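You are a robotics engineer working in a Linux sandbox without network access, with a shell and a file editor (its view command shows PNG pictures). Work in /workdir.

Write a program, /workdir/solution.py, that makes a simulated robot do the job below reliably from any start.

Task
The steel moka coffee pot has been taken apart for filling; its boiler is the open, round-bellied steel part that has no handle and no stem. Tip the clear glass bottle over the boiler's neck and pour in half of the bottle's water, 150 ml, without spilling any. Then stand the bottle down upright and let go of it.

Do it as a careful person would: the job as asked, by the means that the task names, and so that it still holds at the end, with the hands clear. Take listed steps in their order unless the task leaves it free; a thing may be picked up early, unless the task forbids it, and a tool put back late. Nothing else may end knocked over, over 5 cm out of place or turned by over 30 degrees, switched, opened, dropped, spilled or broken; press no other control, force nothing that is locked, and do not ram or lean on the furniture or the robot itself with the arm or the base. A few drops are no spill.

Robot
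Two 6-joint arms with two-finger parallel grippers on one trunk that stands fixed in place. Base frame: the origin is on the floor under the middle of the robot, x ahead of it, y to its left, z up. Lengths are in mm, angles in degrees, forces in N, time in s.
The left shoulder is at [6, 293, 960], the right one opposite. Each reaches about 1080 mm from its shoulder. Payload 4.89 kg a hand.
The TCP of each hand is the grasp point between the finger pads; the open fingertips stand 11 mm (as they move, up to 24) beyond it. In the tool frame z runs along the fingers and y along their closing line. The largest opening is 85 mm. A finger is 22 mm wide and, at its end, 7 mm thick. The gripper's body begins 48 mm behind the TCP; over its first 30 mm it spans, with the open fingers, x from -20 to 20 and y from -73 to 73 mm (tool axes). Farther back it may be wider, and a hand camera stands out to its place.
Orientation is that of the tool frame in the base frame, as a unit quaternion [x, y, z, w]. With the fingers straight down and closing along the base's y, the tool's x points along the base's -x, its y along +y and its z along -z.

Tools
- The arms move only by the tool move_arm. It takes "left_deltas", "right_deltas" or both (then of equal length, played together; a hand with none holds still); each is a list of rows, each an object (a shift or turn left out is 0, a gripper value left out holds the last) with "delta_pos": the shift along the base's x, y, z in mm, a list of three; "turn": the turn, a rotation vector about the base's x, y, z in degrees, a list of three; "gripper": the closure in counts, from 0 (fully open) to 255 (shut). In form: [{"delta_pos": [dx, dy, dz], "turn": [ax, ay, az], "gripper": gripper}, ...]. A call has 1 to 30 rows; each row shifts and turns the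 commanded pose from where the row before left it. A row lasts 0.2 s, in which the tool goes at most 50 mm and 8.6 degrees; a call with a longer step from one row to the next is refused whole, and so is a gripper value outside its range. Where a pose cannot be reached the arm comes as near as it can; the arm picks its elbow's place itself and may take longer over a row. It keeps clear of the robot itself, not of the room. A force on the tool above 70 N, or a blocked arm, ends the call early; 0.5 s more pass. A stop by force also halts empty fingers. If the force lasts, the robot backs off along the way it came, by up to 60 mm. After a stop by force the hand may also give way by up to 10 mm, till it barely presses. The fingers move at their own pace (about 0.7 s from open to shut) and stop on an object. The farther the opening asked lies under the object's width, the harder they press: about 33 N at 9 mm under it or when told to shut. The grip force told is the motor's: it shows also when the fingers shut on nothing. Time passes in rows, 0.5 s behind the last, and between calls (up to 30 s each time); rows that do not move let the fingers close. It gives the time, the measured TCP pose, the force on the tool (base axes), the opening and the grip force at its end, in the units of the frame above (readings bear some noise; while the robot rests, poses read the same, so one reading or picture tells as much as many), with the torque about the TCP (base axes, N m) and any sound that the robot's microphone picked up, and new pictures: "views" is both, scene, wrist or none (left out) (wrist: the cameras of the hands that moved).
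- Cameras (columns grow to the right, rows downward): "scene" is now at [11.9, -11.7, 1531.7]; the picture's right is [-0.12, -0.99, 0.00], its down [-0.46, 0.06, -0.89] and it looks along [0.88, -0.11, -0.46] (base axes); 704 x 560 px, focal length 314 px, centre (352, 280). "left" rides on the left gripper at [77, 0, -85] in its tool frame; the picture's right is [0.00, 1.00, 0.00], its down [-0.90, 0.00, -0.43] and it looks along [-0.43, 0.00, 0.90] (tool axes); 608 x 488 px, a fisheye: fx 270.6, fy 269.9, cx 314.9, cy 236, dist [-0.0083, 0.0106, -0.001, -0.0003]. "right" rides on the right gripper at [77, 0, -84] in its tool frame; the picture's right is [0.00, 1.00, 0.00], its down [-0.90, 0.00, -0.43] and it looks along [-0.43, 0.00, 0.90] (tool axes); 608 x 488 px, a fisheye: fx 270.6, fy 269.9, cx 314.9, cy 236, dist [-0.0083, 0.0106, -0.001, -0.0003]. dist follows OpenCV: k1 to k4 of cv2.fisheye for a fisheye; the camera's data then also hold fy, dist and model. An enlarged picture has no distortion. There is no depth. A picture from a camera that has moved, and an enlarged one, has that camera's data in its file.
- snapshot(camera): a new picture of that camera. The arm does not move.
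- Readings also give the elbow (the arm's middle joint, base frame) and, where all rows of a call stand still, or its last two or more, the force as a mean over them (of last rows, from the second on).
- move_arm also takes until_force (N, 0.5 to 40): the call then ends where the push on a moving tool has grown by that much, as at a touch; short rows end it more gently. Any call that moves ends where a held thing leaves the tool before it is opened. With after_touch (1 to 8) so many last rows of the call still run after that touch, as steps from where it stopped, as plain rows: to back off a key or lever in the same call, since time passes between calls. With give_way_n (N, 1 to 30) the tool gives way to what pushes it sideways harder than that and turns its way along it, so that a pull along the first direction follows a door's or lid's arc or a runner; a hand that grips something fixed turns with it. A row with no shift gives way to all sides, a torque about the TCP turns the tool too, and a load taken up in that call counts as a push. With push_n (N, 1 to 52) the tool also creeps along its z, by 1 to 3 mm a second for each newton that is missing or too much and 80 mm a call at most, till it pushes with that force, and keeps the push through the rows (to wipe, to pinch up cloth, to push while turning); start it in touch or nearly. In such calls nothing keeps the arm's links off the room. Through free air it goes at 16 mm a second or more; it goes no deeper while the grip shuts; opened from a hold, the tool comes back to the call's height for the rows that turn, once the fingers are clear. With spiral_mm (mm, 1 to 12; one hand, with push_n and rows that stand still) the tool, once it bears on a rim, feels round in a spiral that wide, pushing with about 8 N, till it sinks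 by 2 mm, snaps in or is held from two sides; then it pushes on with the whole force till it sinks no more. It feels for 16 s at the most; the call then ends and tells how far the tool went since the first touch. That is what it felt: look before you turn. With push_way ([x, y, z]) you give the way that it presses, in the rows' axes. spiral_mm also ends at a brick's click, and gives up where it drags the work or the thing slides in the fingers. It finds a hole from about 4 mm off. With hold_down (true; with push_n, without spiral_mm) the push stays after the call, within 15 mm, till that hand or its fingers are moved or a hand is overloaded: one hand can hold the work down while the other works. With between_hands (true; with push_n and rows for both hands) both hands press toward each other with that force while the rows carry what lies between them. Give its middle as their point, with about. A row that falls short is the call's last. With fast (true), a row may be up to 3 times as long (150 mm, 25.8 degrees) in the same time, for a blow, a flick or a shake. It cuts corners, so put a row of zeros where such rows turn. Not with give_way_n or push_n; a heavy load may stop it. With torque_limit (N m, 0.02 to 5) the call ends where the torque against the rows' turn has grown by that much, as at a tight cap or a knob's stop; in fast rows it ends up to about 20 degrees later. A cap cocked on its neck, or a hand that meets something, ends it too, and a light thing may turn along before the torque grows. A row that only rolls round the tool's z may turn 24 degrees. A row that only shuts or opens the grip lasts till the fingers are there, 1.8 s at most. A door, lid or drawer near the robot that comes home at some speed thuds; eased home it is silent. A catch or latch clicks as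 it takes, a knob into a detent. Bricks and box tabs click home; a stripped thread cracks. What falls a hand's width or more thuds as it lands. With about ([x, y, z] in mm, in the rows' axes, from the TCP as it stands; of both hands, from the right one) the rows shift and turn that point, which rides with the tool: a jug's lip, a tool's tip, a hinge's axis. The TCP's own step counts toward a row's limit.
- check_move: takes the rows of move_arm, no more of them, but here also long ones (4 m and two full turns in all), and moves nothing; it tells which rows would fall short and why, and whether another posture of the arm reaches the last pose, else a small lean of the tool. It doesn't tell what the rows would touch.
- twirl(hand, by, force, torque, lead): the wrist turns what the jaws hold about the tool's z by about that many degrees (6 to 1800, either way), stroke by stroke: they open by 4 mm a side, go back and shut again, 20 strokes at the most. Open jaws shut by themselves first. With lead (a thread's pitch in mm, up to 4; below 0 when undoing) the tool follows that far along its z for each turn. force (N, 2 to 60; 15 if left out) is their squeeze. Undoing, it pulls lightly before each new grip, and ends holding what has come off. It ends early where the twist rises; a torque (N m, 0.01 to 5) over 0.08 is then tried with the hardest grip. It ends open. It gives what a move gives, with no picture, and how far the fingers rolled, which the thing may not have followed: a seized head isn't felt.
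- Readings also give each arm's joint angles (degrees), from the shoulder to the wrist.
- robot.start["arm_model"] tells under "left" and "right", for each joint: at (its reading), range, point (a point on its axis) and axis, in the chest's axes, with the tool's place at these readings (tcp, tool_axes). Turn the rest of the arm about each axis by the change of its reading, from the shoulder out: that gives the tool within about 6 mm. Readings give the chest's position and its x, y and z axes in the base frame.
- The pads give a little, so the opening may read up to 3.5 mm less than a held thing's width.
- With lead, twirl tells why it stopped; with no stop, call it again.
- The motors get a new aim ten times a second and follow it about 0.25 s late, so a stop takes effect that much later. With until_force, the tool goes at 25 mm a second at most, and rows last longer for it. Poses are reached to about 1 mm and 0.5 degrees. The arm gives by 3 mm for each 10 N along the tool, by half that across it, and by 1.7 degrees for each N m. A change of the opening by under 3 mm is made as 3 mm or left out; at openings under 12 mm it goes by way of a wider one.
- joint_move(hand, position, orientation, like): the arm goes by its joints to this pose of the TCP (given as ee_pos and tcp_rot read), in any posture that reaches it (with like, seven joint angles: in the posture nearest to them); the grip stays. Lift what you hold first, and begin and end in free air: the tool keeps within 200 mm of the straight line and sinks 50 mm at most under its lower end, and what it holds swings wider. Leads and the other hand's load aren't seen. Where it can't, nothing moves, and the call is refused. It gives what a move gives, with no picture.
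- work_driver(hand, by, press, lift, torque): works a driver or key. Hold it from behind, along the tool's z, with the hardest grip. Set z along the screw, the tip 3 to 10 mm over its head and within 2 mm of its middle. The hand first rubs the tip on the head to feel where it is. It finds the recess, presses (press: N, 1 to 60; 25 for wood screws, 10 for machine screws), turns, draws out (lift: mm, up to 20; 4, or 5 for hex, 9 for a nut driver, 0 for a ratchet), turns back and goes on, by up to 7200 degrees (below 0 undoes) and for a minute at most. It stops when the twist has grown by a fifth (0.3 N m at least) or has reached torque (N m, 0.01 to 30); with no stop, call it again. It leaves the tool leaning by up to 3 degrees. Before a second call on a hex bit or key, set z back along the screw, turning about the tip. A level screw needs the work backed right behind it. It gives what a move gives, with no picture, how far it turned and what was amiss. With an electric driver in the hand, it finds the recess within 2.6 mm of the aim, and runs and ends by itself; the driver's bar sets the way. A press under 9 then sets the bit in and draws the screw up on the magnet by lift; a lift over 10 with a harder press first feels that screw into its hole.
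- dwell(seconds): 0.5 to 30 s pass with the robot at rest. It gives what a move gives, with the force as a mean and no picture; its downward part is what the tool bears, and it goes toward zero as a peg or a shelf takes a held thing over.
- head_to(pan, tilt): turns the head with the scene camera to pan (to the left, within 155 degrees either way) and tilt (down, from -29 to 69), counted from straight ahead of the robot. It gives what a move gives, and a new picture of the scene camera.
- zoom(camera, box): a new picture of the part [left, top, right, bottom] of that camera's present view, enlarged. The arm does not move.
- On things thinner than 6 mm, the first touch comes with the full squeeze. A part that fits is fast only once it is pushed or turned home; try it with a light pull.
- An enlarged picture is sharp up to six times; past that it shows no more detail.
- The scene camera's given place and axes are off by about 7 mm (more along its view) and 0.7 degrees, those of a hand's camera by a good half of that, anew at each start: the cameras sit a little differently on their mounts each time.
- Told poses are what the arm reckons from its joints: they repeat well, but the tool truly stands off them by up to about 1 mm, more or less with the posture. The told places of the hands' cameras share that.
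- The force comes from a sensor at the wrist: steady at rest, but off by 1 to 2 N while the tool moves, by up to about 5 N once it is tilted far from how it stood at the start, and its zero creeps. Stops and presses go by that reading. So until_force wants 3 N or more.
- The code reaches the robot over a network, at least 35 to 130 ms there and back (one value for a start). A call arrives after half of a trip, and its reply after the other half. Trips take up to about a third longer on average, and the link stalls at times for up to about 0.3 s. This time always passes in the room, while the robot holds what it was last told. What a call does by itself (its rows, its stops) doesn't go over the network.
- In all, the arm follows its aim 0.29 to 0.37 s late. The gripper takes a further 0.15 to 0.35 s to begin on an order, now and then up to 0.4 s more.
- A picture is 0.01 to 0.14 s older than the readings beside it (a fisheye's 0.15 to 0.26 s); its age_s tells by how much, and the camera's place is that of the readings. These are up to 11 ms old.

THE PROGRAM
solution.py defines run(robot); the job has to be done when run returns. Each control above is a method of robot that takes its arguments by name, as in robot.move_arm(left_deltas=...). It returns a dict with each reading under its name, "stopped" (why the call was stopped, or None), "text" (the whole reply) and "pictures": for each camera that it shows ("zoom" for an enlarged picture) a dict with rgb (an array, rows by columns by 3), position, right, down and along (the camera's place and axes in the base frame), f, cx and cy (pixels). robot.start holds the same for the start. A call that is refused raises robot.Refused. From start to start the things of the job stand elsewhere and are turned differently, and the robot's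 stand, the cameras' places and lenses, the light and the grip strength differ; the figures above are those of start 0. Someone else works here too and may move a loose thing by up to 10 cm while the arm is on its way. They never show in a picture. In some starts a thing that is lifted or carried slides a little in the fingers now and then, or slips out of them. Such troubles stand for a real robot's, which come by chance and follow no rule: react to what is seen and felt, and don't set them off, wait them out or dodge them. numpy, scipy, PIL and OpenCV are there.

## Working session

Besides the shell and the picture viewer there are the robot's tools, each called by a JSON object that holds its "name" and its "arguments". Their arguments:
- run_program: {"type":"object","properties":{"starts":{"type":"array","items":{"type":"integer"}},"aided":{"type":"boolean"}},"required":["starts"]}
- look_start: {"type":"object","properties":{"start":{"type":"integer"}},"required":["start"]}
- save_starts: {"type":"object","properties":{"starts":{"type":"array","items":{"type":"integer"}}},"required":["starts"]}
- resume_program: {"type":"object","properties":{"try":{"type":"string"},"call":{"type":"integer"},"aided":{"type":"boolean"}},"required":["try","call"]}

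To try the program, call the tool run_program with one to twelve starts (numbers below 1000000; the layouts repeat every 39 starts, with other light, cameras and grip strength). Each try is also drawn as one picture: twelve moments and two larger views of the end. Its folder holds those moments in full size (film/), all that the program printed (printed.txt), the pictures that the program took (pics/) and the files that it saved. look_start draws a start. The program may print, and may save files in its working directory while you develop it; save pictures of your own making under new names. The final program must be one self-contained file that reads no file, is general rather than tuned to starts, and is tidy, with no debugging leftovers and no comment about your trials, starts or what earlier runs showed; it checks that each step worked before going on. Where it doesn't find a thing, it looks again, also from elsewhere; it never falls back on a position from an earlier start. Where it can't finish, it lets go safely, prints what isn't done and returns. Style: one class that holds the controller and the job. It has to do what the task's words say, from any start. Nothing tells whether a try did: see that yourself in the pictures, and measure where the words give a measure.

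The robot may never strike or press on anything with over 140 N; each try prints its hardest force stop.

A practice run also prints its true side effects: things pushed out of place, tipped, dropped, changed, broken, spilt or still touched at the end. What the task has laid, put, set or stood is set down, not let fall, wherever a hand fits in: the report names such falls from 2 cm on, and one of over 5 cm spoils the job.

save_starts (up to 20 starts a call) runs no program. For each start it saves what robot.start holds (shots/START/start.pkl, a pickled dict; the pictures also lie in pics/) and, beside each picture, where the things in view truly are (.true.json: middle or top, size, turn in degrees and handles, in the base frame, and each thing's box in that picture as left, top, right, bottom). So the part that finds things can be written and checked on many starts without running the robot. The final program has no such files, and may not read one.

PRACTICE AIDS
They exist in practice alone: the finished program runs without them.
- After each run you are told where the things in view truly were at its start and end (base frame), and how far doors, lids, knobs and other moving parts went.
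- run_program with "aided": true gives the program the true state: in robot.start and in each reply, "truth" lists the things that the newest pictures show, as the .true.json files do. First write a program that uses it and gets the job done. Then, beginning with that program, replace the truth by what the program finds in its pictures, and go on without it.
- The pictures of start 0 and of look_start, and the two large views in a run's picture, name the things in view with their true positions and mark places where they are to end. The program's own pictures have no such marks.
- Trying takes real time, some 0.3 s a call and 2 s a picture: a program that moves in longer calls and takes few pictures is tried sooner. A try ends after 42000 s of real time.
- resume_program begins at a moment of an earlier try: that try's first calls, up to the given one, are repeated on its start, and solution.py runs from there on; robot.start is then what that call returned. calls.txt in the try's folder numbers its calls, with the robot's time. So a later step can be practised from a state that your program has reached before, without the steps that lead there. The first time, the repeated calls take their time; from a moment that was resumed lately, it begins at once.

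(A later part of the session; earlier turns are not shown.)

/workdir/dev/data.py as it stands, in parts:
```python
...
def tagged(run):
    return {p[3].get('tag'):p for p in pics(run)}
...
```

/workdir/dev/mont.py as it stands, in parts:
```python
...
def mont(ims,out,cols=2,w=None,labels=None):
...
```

View /tmp/a.png

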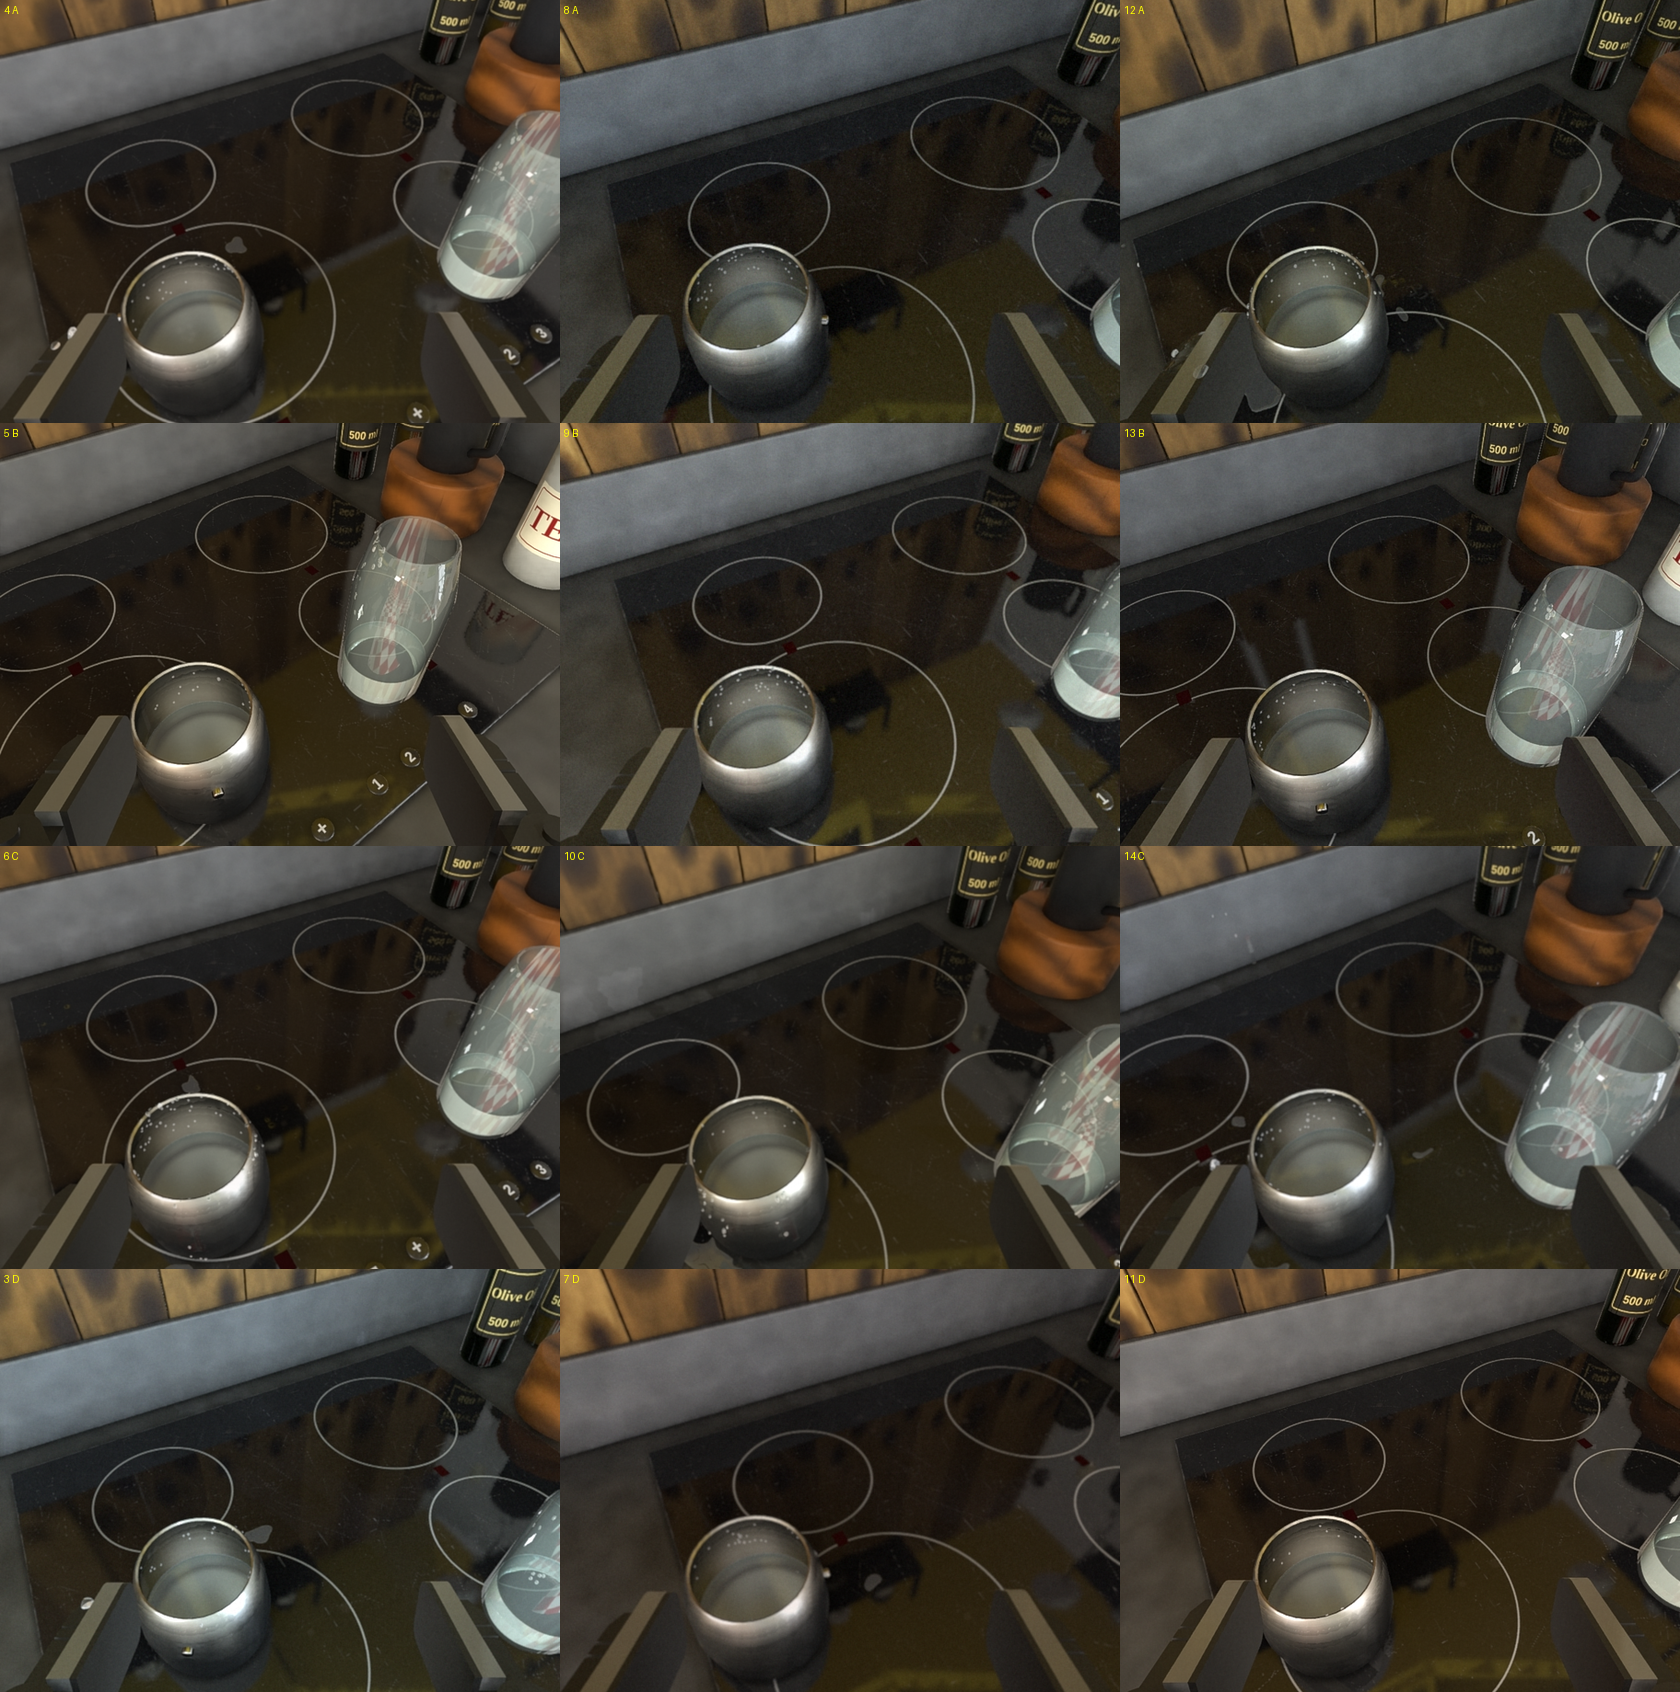

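View /tmp/b.png

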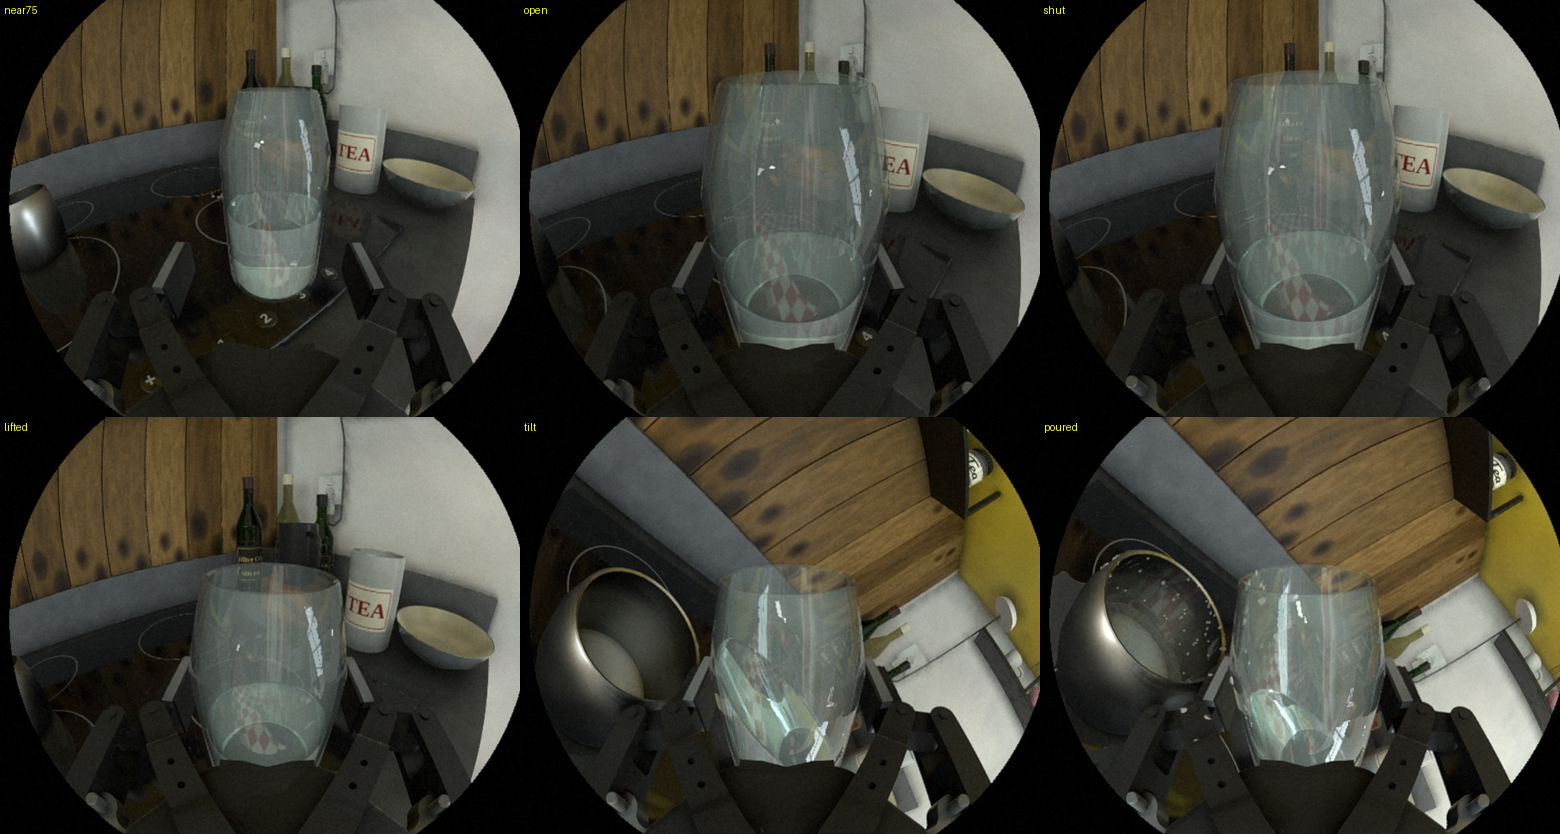

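```bash
cd /workdir && ls && ls dev runs && cat dev/xlib.py && cat dev/e5.py && nproc && free -g
```

```text
dev
pics
runs
shots
solution.py
start0
summ.py
dev:
cam.py
data.py
e1.py
e2.py
e3.py
e4.py
e5.py
kin.py
mont.py
reach.py
vol.py
xlib.py

runs:
003_start0
004_start0
005_start0
005_start1
005_start2
006_start0
007_start10
007_start11
007_start12
007_start13
007_start14
007_start3
007_start4
007_start5
007_start6
007_start7
007_start8
007_start9
import numpy as np, pickle, time
from scipy.spatial.transform import Rotation as R
np.set_printoptions(precision=2,suppress=True,linewidth=160)
def tool(yaw,pitch,roll=0):
    B=np.array([[0,0,1],[0,-1,0],[1,0,0]],float)
    return R.from_euler('ZY',[yaw,pitch],degrees=True)*R.from_matrix(B)*R.from_euler('z',roll,degrees=True)
class X:
    def __init__(s,robot):
        s.r=robot; s.last=robot.start; s.n=0; s.pics=[]
    def call(s,name,**k):
        o=getattr(s.r,name)(**k)
        if 'right_ee_pos' in o: s.last=o
        if o.get('stopped'): print('STOPPED',name,o['stopped'])
        for c,p in (o.get('pictures') or {}).items():
            s.pics.append((name,c,p,{a:b for a,b in s.last.items() if a not in('pictures','text','arm_model')}|{'truth':o.get('truth')}))
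        return o
    def pose(s,h): return np.array(s.last[h+'_ee_pos']),R.from_quat(s.last[h+'_tcp_rot'])
    def go(s,h,p,rot=None,step=40,ang=7,grip=None,**k):
        p0,r0=s.pose(h); d=np.array(p,float)-p0
        rv=np.zeros(3) if rot is None else (rot*r0.inv()).as_rotvec(degrees=True)
        n=max(1,int(np.ceil(max(np.linalg.norm(d)/step,np.linalg.norm(rv)/ang))))
        row={'delta_pos':(d/n).tolist(),'turn':(rv/n).tolist()}
        if grip is not None: row['gripper']=grip
        while n>0:
            m=min(n,30); n-=m
            o=s.call('move_arm',**{h+'_deltas':[row]*m},**k)
            if o.get('stopped'): break
        return o
    def truth(s,name):
        t=s.r.start['truth']
        t=t['things'] if isinstance(t,dict) else t
        return [a for a in t if a['name']==name][0]
    def proj(s,pic,P):
        d=np.asarray(P,float)-pic['position']
        v=np.array([d@pic['right'],d@pic['down'],d@pic['along']])
        if pic.get('model')=='fisheye':
            r=np.hypot(v[0],v[1]); th=np.arctan2(r,v[2]); k=pic['dist']
            td=th*(1+k[0]*th**2+k[1]*th**4+k[2]*th**6+k[3]*th**8)
            return np.array([pic['cx']+pic['f']*td*v[0]/r,pic['cy']+pic['fy']*td*v[1]/r])
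        return np.array([pic['cx']+pic['f']*v[0]/v[2],pic['cy']+pic['f']*v[1]/v[2]])
    def zoomat(s,cam,pic,P,half):
        u,v=s.proj(pic,P)
        return s.call('zoom',camera=cam,box=[int(u-half),int(v-half),int(u+half),int(v+half)])
    def save(s): pickle.dump(s.pics,open('pics.pkl','wb'))
VAR={
 'A':dict(prof=[56,64,72,80,88,88,88,88,88,80,72,64,56],fast=False,fw=([56,64,72,80,88,95],[-6,0,-1,-2,-3,-3]),lz=([56,64,72,82,95],[50,38,32,23,15])),
 'B':dict(prof=[56,64,72,80,88,88,88,88,88,80,72,64,56],fast=False,fw=([56,64,72,80,88,95],[4,12,12,8,0,-3]),lz=([56,64,72,80,88,95],[58,50,41,30,19,13])),
 'C':dict(prof=[56,64,76,88,88,88,88,88,88,72,56],fast=True,fw=([56,64,72,80,88,95],[0,6,6,3,0,-3]),lz=([56,64,72,80,88,95],[54,44,36,27,19,13])),
 'D':dict(prof=[56,64,72,80,88,93,93,85,77,69,61,56],fast=False,fw=([56,64,72,80,88,95],[0,6,6,3,-3,-6]),lz=([56,64,72,80,88,95],[54,44,36,27,18,12]))}
def run(robot):
    x=X(robot); h='left'
    def tr(name,o=None):
        o=o or x.last
        for a in o.get('truth',[]):
            if a['name']==name: return a
    def w(tag,s=1):
        o=x.call('dwell',seconds=s); print('#',tag,o['time_s'],o[h+'_mean force'][2],o[h+'_grip_width'],o[h+'_grip_force']); return o
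    def tag(t): x.pics[-1][3]['tag']=t
    def inhand(o,t_):
        tag(t_)
        t=tr('soda flask',o); p,r=x.pose(h)
        if t is None: print(t_,'no truth'); return None
        c=r.inv().apply(np.array(t['centre'])-p); print('#',t_,o['time_s'],'inhand',c,t['tilt'],t['yaw'],o.get(h+'_grip_width'),'boiler',(tr('moka pot',o) or {}).get('centre')); return c
    def zoom(box,t_): x.call('zoom',camera=h,box=box); tag(t_)
    b=np.array(x.truth('soda flask')['centre']); m=np.array(x.truth('moka pot')['centre'])
    name=PICK[int(m[0]),int(m[1])]; V=VAR[name]; print('# variant',name)
    o=x.call('joint_move',hand=h,position=[520,130,1150],orientation=tool(-15,15).as_quat().tolist(),like=[14,-8,0,110,10,-85,0])
    o=x.go(h,[540,80,1150],tool(-18,22),views='wrist'); tag('survey')
    zoom([110,20,520,330],'survey_z')
    zoom([150,250,480,400],'fingers_z')
    b=np.array(tr('soda flask',o)['centre']); print('# survey',b,tr('moka pot',o)['centre'])
    yaw=np.degrees(np.arctan2(b[1]-420,b[0]-60))+2
    Rg=tool(yaw,0); d=Rg.apply([0,0,1]); zg=969
    for back,up,st in((150,40,40),(75,0,25)):
        for k in range(3):
            g=np.array([b[0],b[1],zg])
            o=x.go(h,g-back*d+[0,0,up],Rg,step=st,views='wrist'); tag('near%d'%back)
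            zoom([160,70,470,390],'near%d_z'%back)
            b2=np.array(tr('soda flask',o)['centre']); print('# approach',o['time_s'],b2-b,(tr('moka pot',o) or {}).get('centre')); e=np.linalg.norm(b2-b); b=b2
            if e<3: break
    g=np.array([b[0],b[1],zg])
    o=x.go(h,g-2*d,Rg,step=10,views='wrist'); inhand(o,'open')
    w('empty')
    o=x.call('move_arm',**{h+'_deltas':[{'gripper':255}]},views='wrist'); inhand(o,'shut')
    zoom([150,25,480,450],'shut_z')
    o=x.go(h,g-2*d+[0,0,45],Rg,step=8,views='wrist'); c=inhand(o,'lifted')
    w('lifted')
    home=g-2*d+[0,0,45]
    if tr('moka pot',o): m=np.array(tr('moka pot',o)['centre'])
    yaw=np.degrees(np.arctan2(m[1]-420,m[0]-60))-8; Rp=tool(yaw,0); d=Rp.apply([0,0,1]); n=np.array([-d[1],d[0],0])
    look=np.array([m[0],m[1],1015])-60*d-150*n
    o=x.go(h,look,Rp,step=15,ang=3,views='wrist'); c=inhand(o,'look')
    zoom([150,25,480,450],'look_z'); zoom([20,150,240,370],'look_bz')
    if tr('moka pot',o): m=np.array(tr('moka pot',o)['centre'])
    def pose(th):
        if th<56: lipz=np.interp(th,[0,30,56],[121,101,V['lz'][1][0]]); fw=np.interp(th,[0,30,56],[-100,-50,V['fw'][1][0]])
        else: lipz=np.interp(th,*V['lz']); fw=np.interp(th,*V['fw'])
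        Rt=R.from_rotvec(-d*np.radians(th))*Rp
        lip=np.array([m[0],m[1],984+lipz])+fw*n
        return lip-Rt.apply(c+[81,-29,0]),Rt
    def path(ths,**k):
        p,r=x.pose(h); rows=[]
        for th in ths:
            p2,r2=pose(th); rows.append({'delta_pos':(p2-p).tolist(),'turn':(r2*r.inv()).as_rotvec(degrees=True).tolist()}); p,r=p2,r2
        return x.call('move_arm',left_deltas=rows,**k)
    x.go(h,*pose(0),step=15,ang=3)
    o=path(np.linspace(0,56,13)[1:],views='wrist'); c=inhand(o,'tilt')
    zoom([150,25,480,450],'tilt_z'); zoom([10,60,250,340],'tilt_bz')
    if tr('moka pot',o): m=np.array(tr('moka pot',o)['centre'])
    o=x.go(h,*pose(56)); t0=o['time_s']
    o=path(V['prof'][1:],fast=V['fast'],views='wrist'); print('# pour took',o['time_s']-t0,o[h+'_joint angles']); inhand(o,'poured')
    path(np.linspace(56,0,13)[1:])
    o=x.go(h,look,Rp,step=15,ang=3,views='wrist'); c=inhand(o,'after')
    w('after')
    zoom([150,25,480,450],'after_z')
    x.go(h,home+[42,0,0],Rg,step=15,ang=3)
    o=x.go(h,home+[42,0,-55],Rg,step=4,until_force=3)
    o=x.call('move_arm',**{h+'_deltas':[{'gripper':0}]})
    p,_=x.pose(h); o=x.go(h,p-73*Rg.apply([0,0,1]),step=15,views='wrist'); tag('end')
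    zoom([160,70,470,390],'end_z')
    o=x.go(h,np.array([m[0],m[1],1130])-110*d-60*n,tool(yaw,25),views='wrist'); tag('hob')
    zoom([170,100,460,330],'hob_z')
    x.save()
2
               total        used        free      shared  buff/cache   available
Mem:               3           0           3           0           0           3
Swap:              0           0           0
```

```bash
cd /workdir && cat dev/cam.py dev/data.py dev/mont.py dev/vol.py dev/kin.py && ls runs/007_start5 && cat runs/007_start5/printed.txt | head -50
```

```text
import numpy as np, json, cv2
from PIL import Image
def load(path):
    d=json.load(open(path[:-4]+'.json')); d={k:(np.array(v) if isinstance(v,list) else v) for k,v in d.items()}
    d['rgb']=np.array(Image.open(path).convert('RGB')); return d
def proj(pic,P):
    d=np.asarray(P,float)-pic['position']
    x,y,z=d@pic['right'],d@pic['down'],d@pic['along']
    if pic.get('model')=='fisheye':
        r=np.hypot(x,y)+1e-9; th=np.arctan2(r,z); k=pic['dist']
        td=th*(1+k[0]*th**2+k[1]*th**4+k[2]*th**6+k[3]*th**8)
        return np.stack([pic['cx']+pic['f']*td*x/r,pic['cy']+pic['fy']*td*y/r],-1)
    return np.stack([pic['cx']+pic['f']*x/z,pic['cy']+pic['f']*y/z],-1)
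def unwrap(pic,c,rr,zz,k=4):
    c=np.array(c,float); d=c[:2]-pic['position'][:2]; D=np.linalg.norm(d); d/=D; n=np.array([d[1],-d[0]])
    r=np.arange(-rr,rr,1/k); z=np.arange(zz[1],zz[0],-1/k)
    Rr,Z=np.meshgrid(r,z)
    P=np.stack([c[0]+n[0]*Rr*np.sqrt(1-Rr**2/D**2)-d[0]*Rr**2/D,c[1]+n[1]*Rr*np.sqrt(1-Rr**2/D**2)-d[1]*Rr**2/D,Z],-1)
    uv=proj(pic,P).astype(np.float32)
    return cv2.remap(pic['rgb'],uv[...,0],uv[...,1],cv2.INTER_CUBIC)
import pickle, numpy as np, glob
def pics(run):
    return pickle.load(open(f'/workdir/runs/{run}/pics.pkl','rb'))
def tagged(run):
    return {p[3].get('tag'):p for p in pics(run)}
def truth(p,name):
    for a in p[3].get('truth') or []:
        if a['name']==name: return a
import sys, numpy as np
from PIL import Image, ImageDraw
def mont(ims,out,cols=2,w=None,labels=None):
    ims=[(Image.open(i) if isinstance(i,str) else Image.fromarray(i)).convert('RGB') for i in ims]
    if w: ims=[i.resize((w,int(i.height*w/i.width)),Image.LANCZOS) for i in ims]
    W=max(i.width for i in ims); H=max(i.height for i in ims); rows=-(-len(ims)//cols)
    M=Image.new('RGB',(W*cols,H*rows))
    for k,i in enumerate(ims):
        M.paste(i,(k%cols*W,k//cols*H))
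        if labels: ImageDraw.Draw(M).text((k%cols*W+4,k//cols*H+4),str(labels[k]),fill=(255,255,0))
    M.save(out)
if __name__=='__main__':
    mont(sys.argv[4:],sys.argv[1],int(sys.argv[2]),int(sys.argv[3]) or None,[a.split('/')[-1] for a in sys.argv[4:]])
import numpy as np
def kept(theta,R=37.5,rm=27.5,z0=4,zs=118,H=162):
    z=np.arange(z0,H,0.25)+0.125; r=np.interp(z,[0,zs,H],[R,R,rm])
    x=rm-(H-z)/np.tan(np.radians(theta))
    c=np.clip(x/r,-1,1)
    return (r*r*(np.arccos(c)-c*np.sqrt(1-c*c))).sum()*0.25/1000
if __name__=='__main__':
    for t in range(50,92,2): print(t,round(kept(t)),end='; ')
import numpy as np, pickle
from scipy.spatial.transform import Rotation as R
from scipy.optimize import least_squares
class Arm:
    def __init__(s, start, side):
        m=start['arm_model'][side]
        s.at=np.array(m['at']); s.pt=np.array(m['point'])+start['chest position']; s.ax=np.array(m['axis'])
        s.tcp=np.array(m['tcp'])+start['chest position']; s.R0=np.array(m['tool_axes']).T; s.rng=np.array(m['range'])
    def fk(s,q,pts=False):
        Rm=np.eye(3); t=np.zeros(3); P=[]
        for i in range(7):
            P.append(Rm@s.pt[i]+t)
            if not s.ax[i].any(): continue
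            r=R.from_rotvec(s.ax[i]/np.linalg.norm(s.ax[i])*np.radians(q[i]-s.at[i])).as_matrix()
            t=t+Rm@(s.pt[i]-r@s.pt[i]); Rm=Rm@r
        if pts: return Rm@s.tcp+t, Rm@s.R0, np.array(P)
        return Rm@s.tcp+t, Rm@s.R0
    def ik(s,p,Rt,q0):
        idx=[0,1,3,4,5,6]
        def f(x):
            q=np.zeros(7); q[idx]=x
            a,b=s.fk(q)
            return np.r_[a-p, 300*R.from_matrix(b@Rt.T).as_rotvec()]
        r=least_squares(f,np.array(q0,float)[idx])
        q=np.zeros(7); q[idx]=r.x
        return q, np.linalg.norm(r.fun)
def tool(yaw,pitch,roll=0):
    # camera on top, z forward, pitched down by pitch
    B=np.array([[0,0,1],[0,-1,0],[1,0,0]],float)
    return R.from_euler('ZY',[yaw,pitch],degrees=True).as_matrix()@B@R.from_euler('z',roll,degrees=True).as_matrix()
if __name__=='__main__':
    np.set_printoptions(precision=0,suppress=True,linewidth=150)
    st=pickle.load(open('shots/0/start.pkl','rb'))
    A=Arm(st,'right')
    for name,p,Rt in [('pre',[600,-170,1000],tool(15,0)),('grasp',[780,-150,980],tool(15,0)),('grasp',[780,-150,980],tool(15,20)),('pour',[960,0,1050],tool(20,0,-80)),('pour',[1000,50,1050],tool(20,0,-80))]:
        for q0 in ([10,20,0,90,-8,-90,0],[10,20,0,90,172,90,170],[10,20,0,90,172,90,-170]):
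            q,e=A.ik(np.array(p),Rt,q0)
            print(name,q,round(e,1),A.fk(q,True)[2][3:].tolist().__repr__()[:0],A.fk(q,True)[2][3:].ravel())
calls.txt
film
film.png
pics
pics.pkl
printed.txt
solution.py
# variant B
# survey [ 780. -200.  977.] [844.0, -18.0, 940.0]
# approach 7.7 [0. 0. 0.] [844.0, -18.0, 940.0]
# approach 9.3 [0. 0. 0.] [844.0, -18.0, 940.0]
# open 11.6 inhand [8.49 0.12 2.44] 0 180.0 85.1 boiler [844.0, -18.0, 940.0]
# empty 13.2 1.04 85.1 0.1
# shut 15.2 inhand [8.39 0.28 2.56] 0 -180.0 76.8 boiler [844.0, -18.0, 940.0]
# lifted 17.2 inhand [8.2  0.78 3.34] 0 180.0 76.8 boiler [844.0, -18.0, 940.0]
# lifted 18.7 -3.35 76.8 21.9
# look 21.2 inhand [7.8  0.12 2.34] 0 -178.0 76.8 boiler [844.0, -18.0, 940.0]
# tilt 26.0 inhand [8.92 0.37 2.83] 56 167.0 76.8 boiler [844.0, -18.0, 940.0]
# pour took 3.1000000000000014 [21.9, 40.6, 0.0, 74.6, 25.3, -74.7, 55.8]
# poured 30.1 inhand [8.3  0.16 2.64] 56 167.0 76.8 boiler [844.0, -18.0, 940.0]
# after 34.8 inhand [8.1  0.42 2.44] 0 -178.0 76.8 boiler [844.0, -18.0, 940.0]
# after 36.4 -1.44 76.8 21.6
STOPPED move_arm stopped in row 14 (left hand): the force on the tool changed by as much as was asked; the commanded pose now lies on the row's line, as far along as the tool got
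```

```bash
cd /workdir/dev && mkdir -p /tmp/v && python -c "
from data import *; from mont import mont
T=tagged('007_start5')
tags=['survey','survey_z','fingers_z','near150','near150_z','near75','near75_z','shut','shut_z']
mont([T[t][2]['rgb'] for t in tags],'/tmp/v/a.png',3,560,tags)
tags=['look','look_z','look_bz','tilt','tilt_z','tilt_bz','after_z','end_z','hob_z']
mont([T[t][2]['rgb'] for t in tags],'/tmp/v/b.png',3,560,tags)
"
```

```text
(no output)
```

View /tmp/v/a.png

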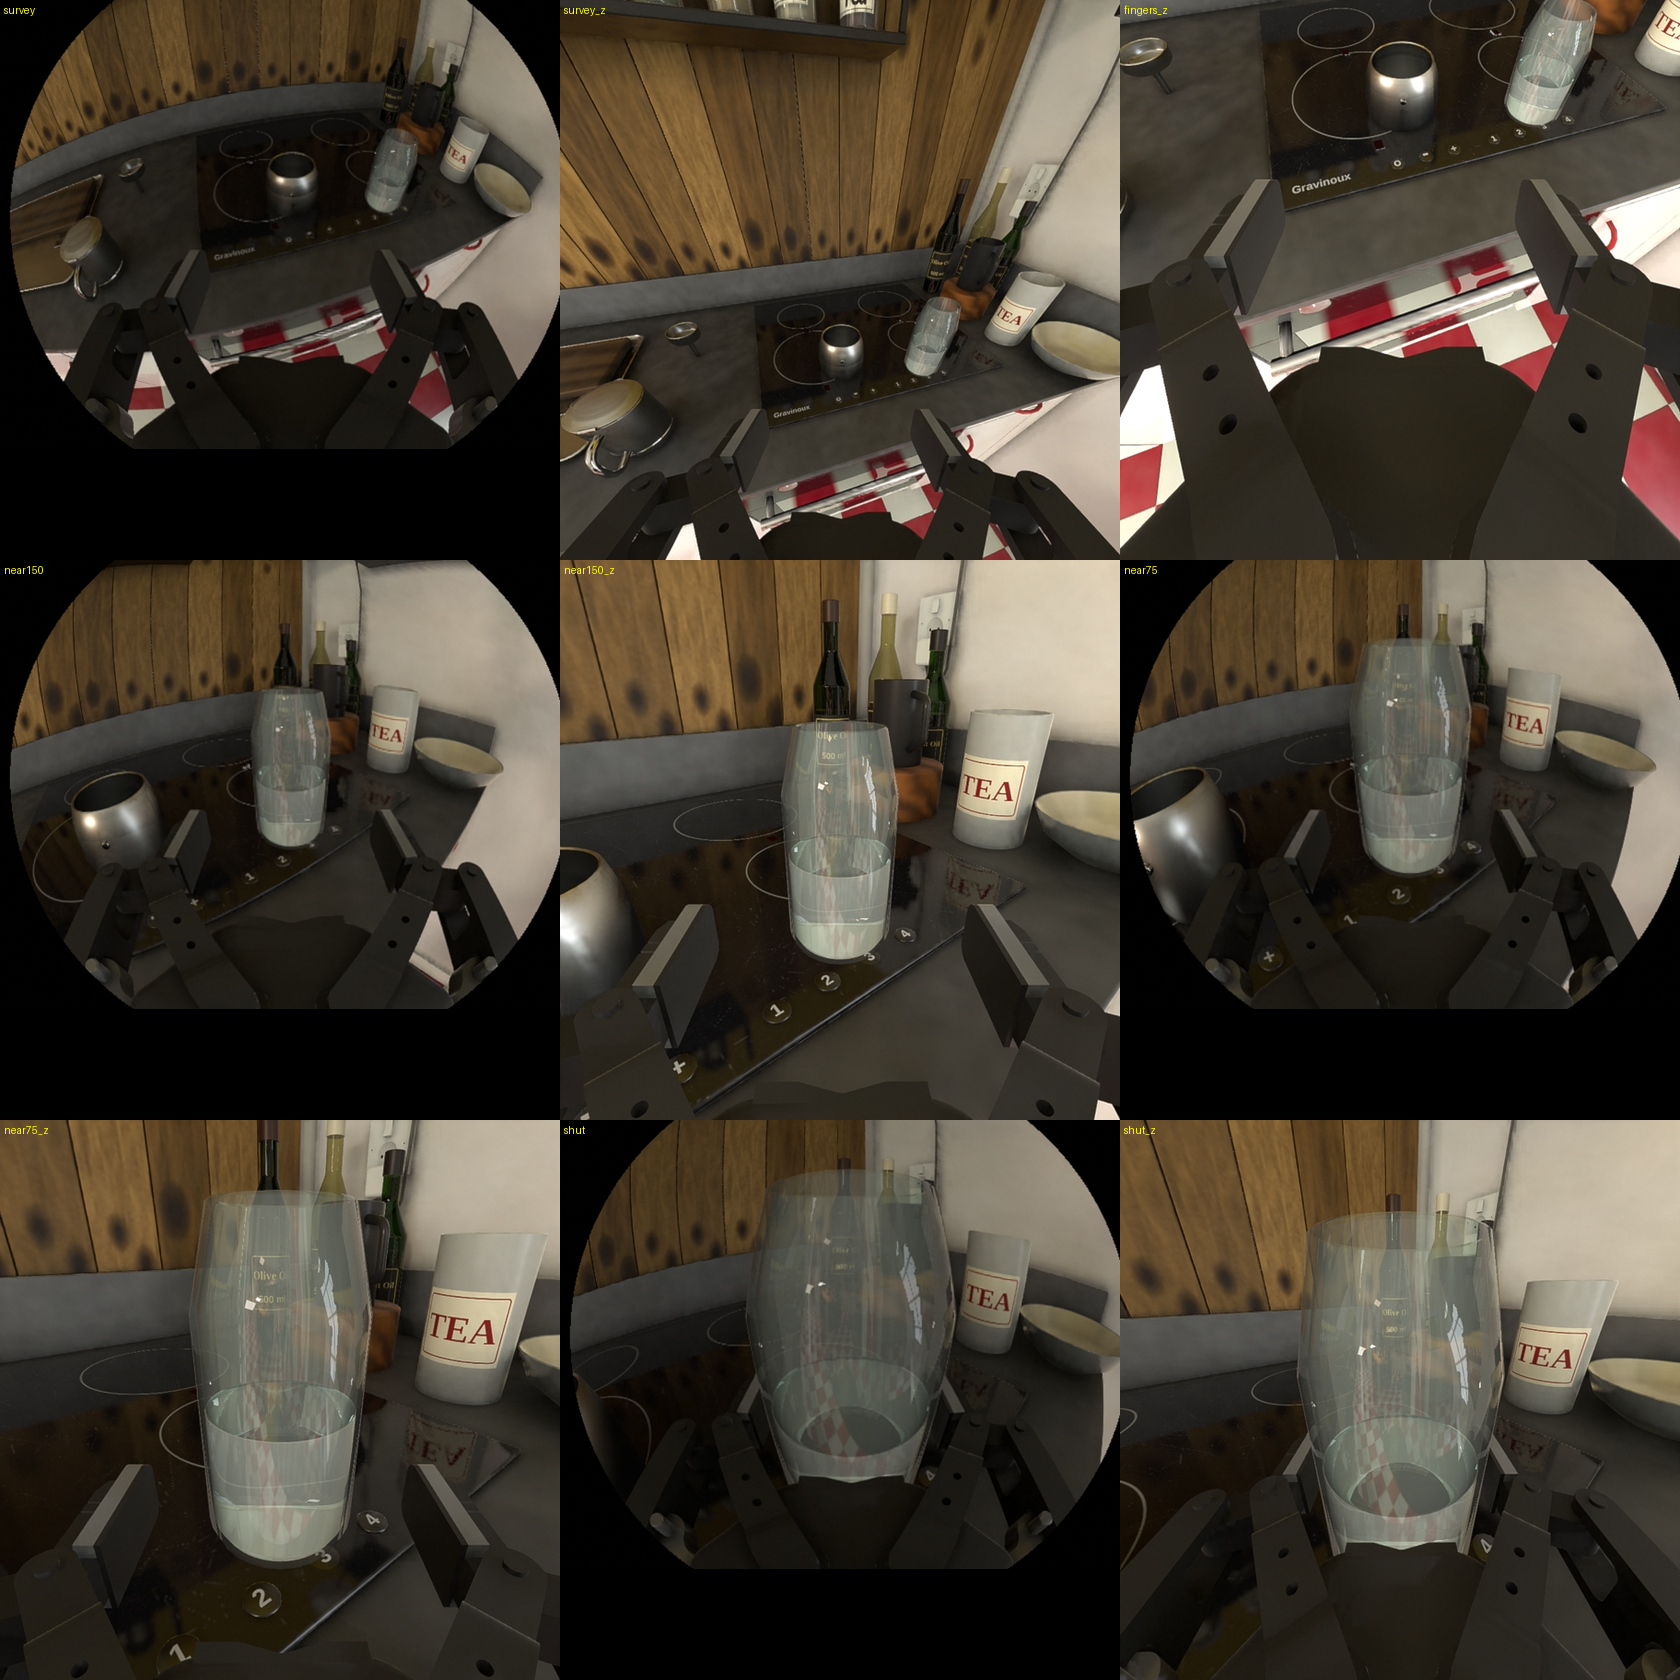

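View /tmp/v/b.png

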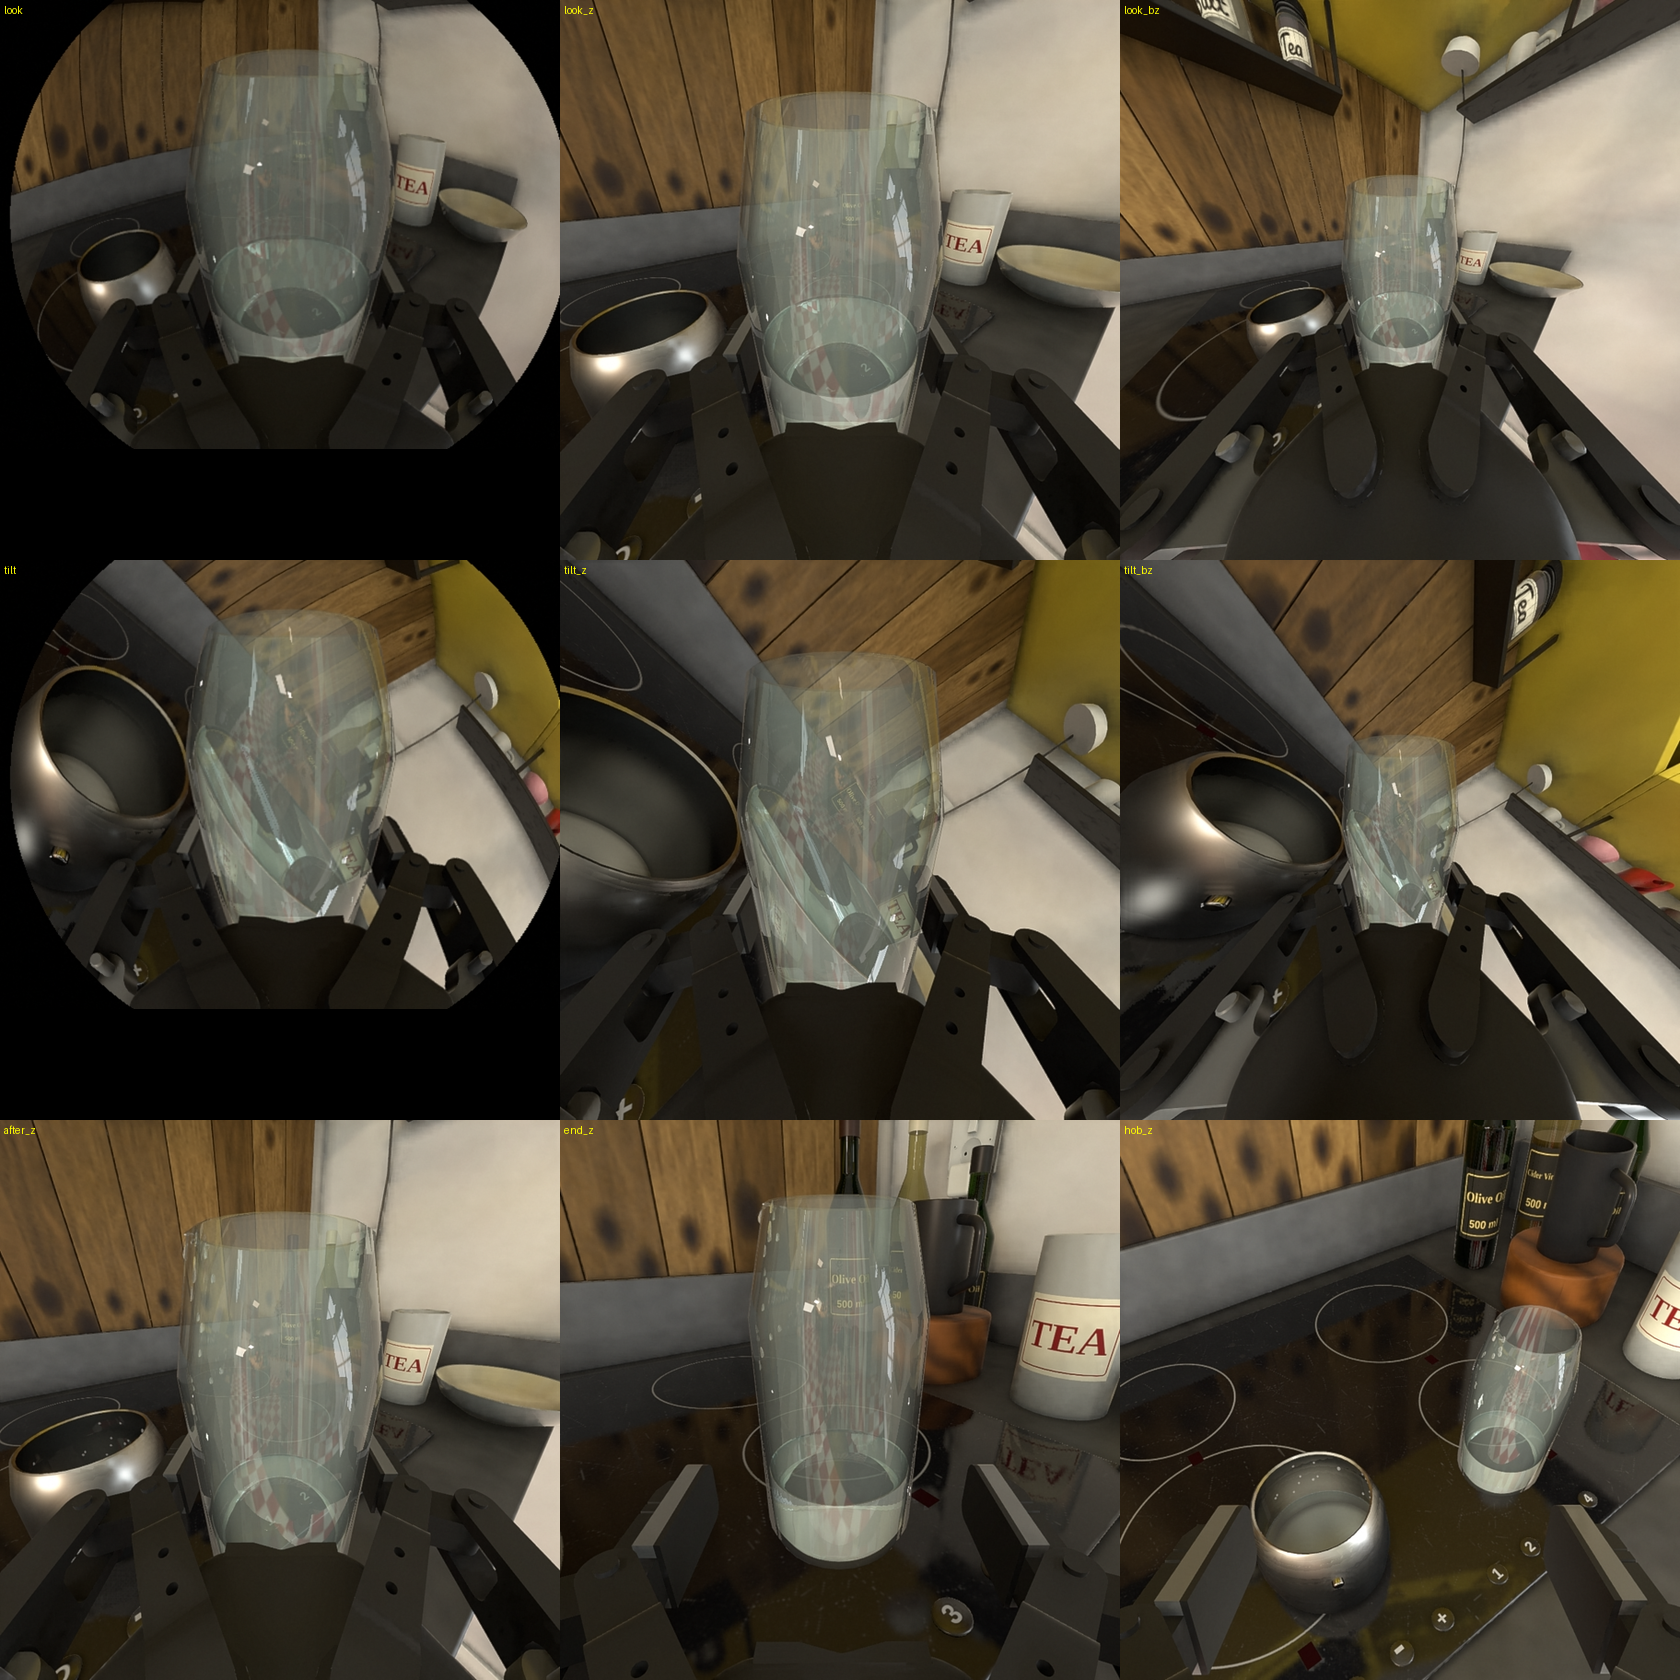

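```bash
cd /workdir/dev && python -c "
from data import *; from mont import mont
Ts={k:tagged('007_start%d'%k) for k in range(3,15)}
mont([Ts[k]['survey'][2]['rgb'] for k in Ts],'/tmp/v/a.png',4,500,list(Ts))
mont([Ts[k]['near75_z'][2]['rgb'] for k in Ts],'/tmp/v/b.png',4,500,list(Ts))
"
```

```text
(no output)
```

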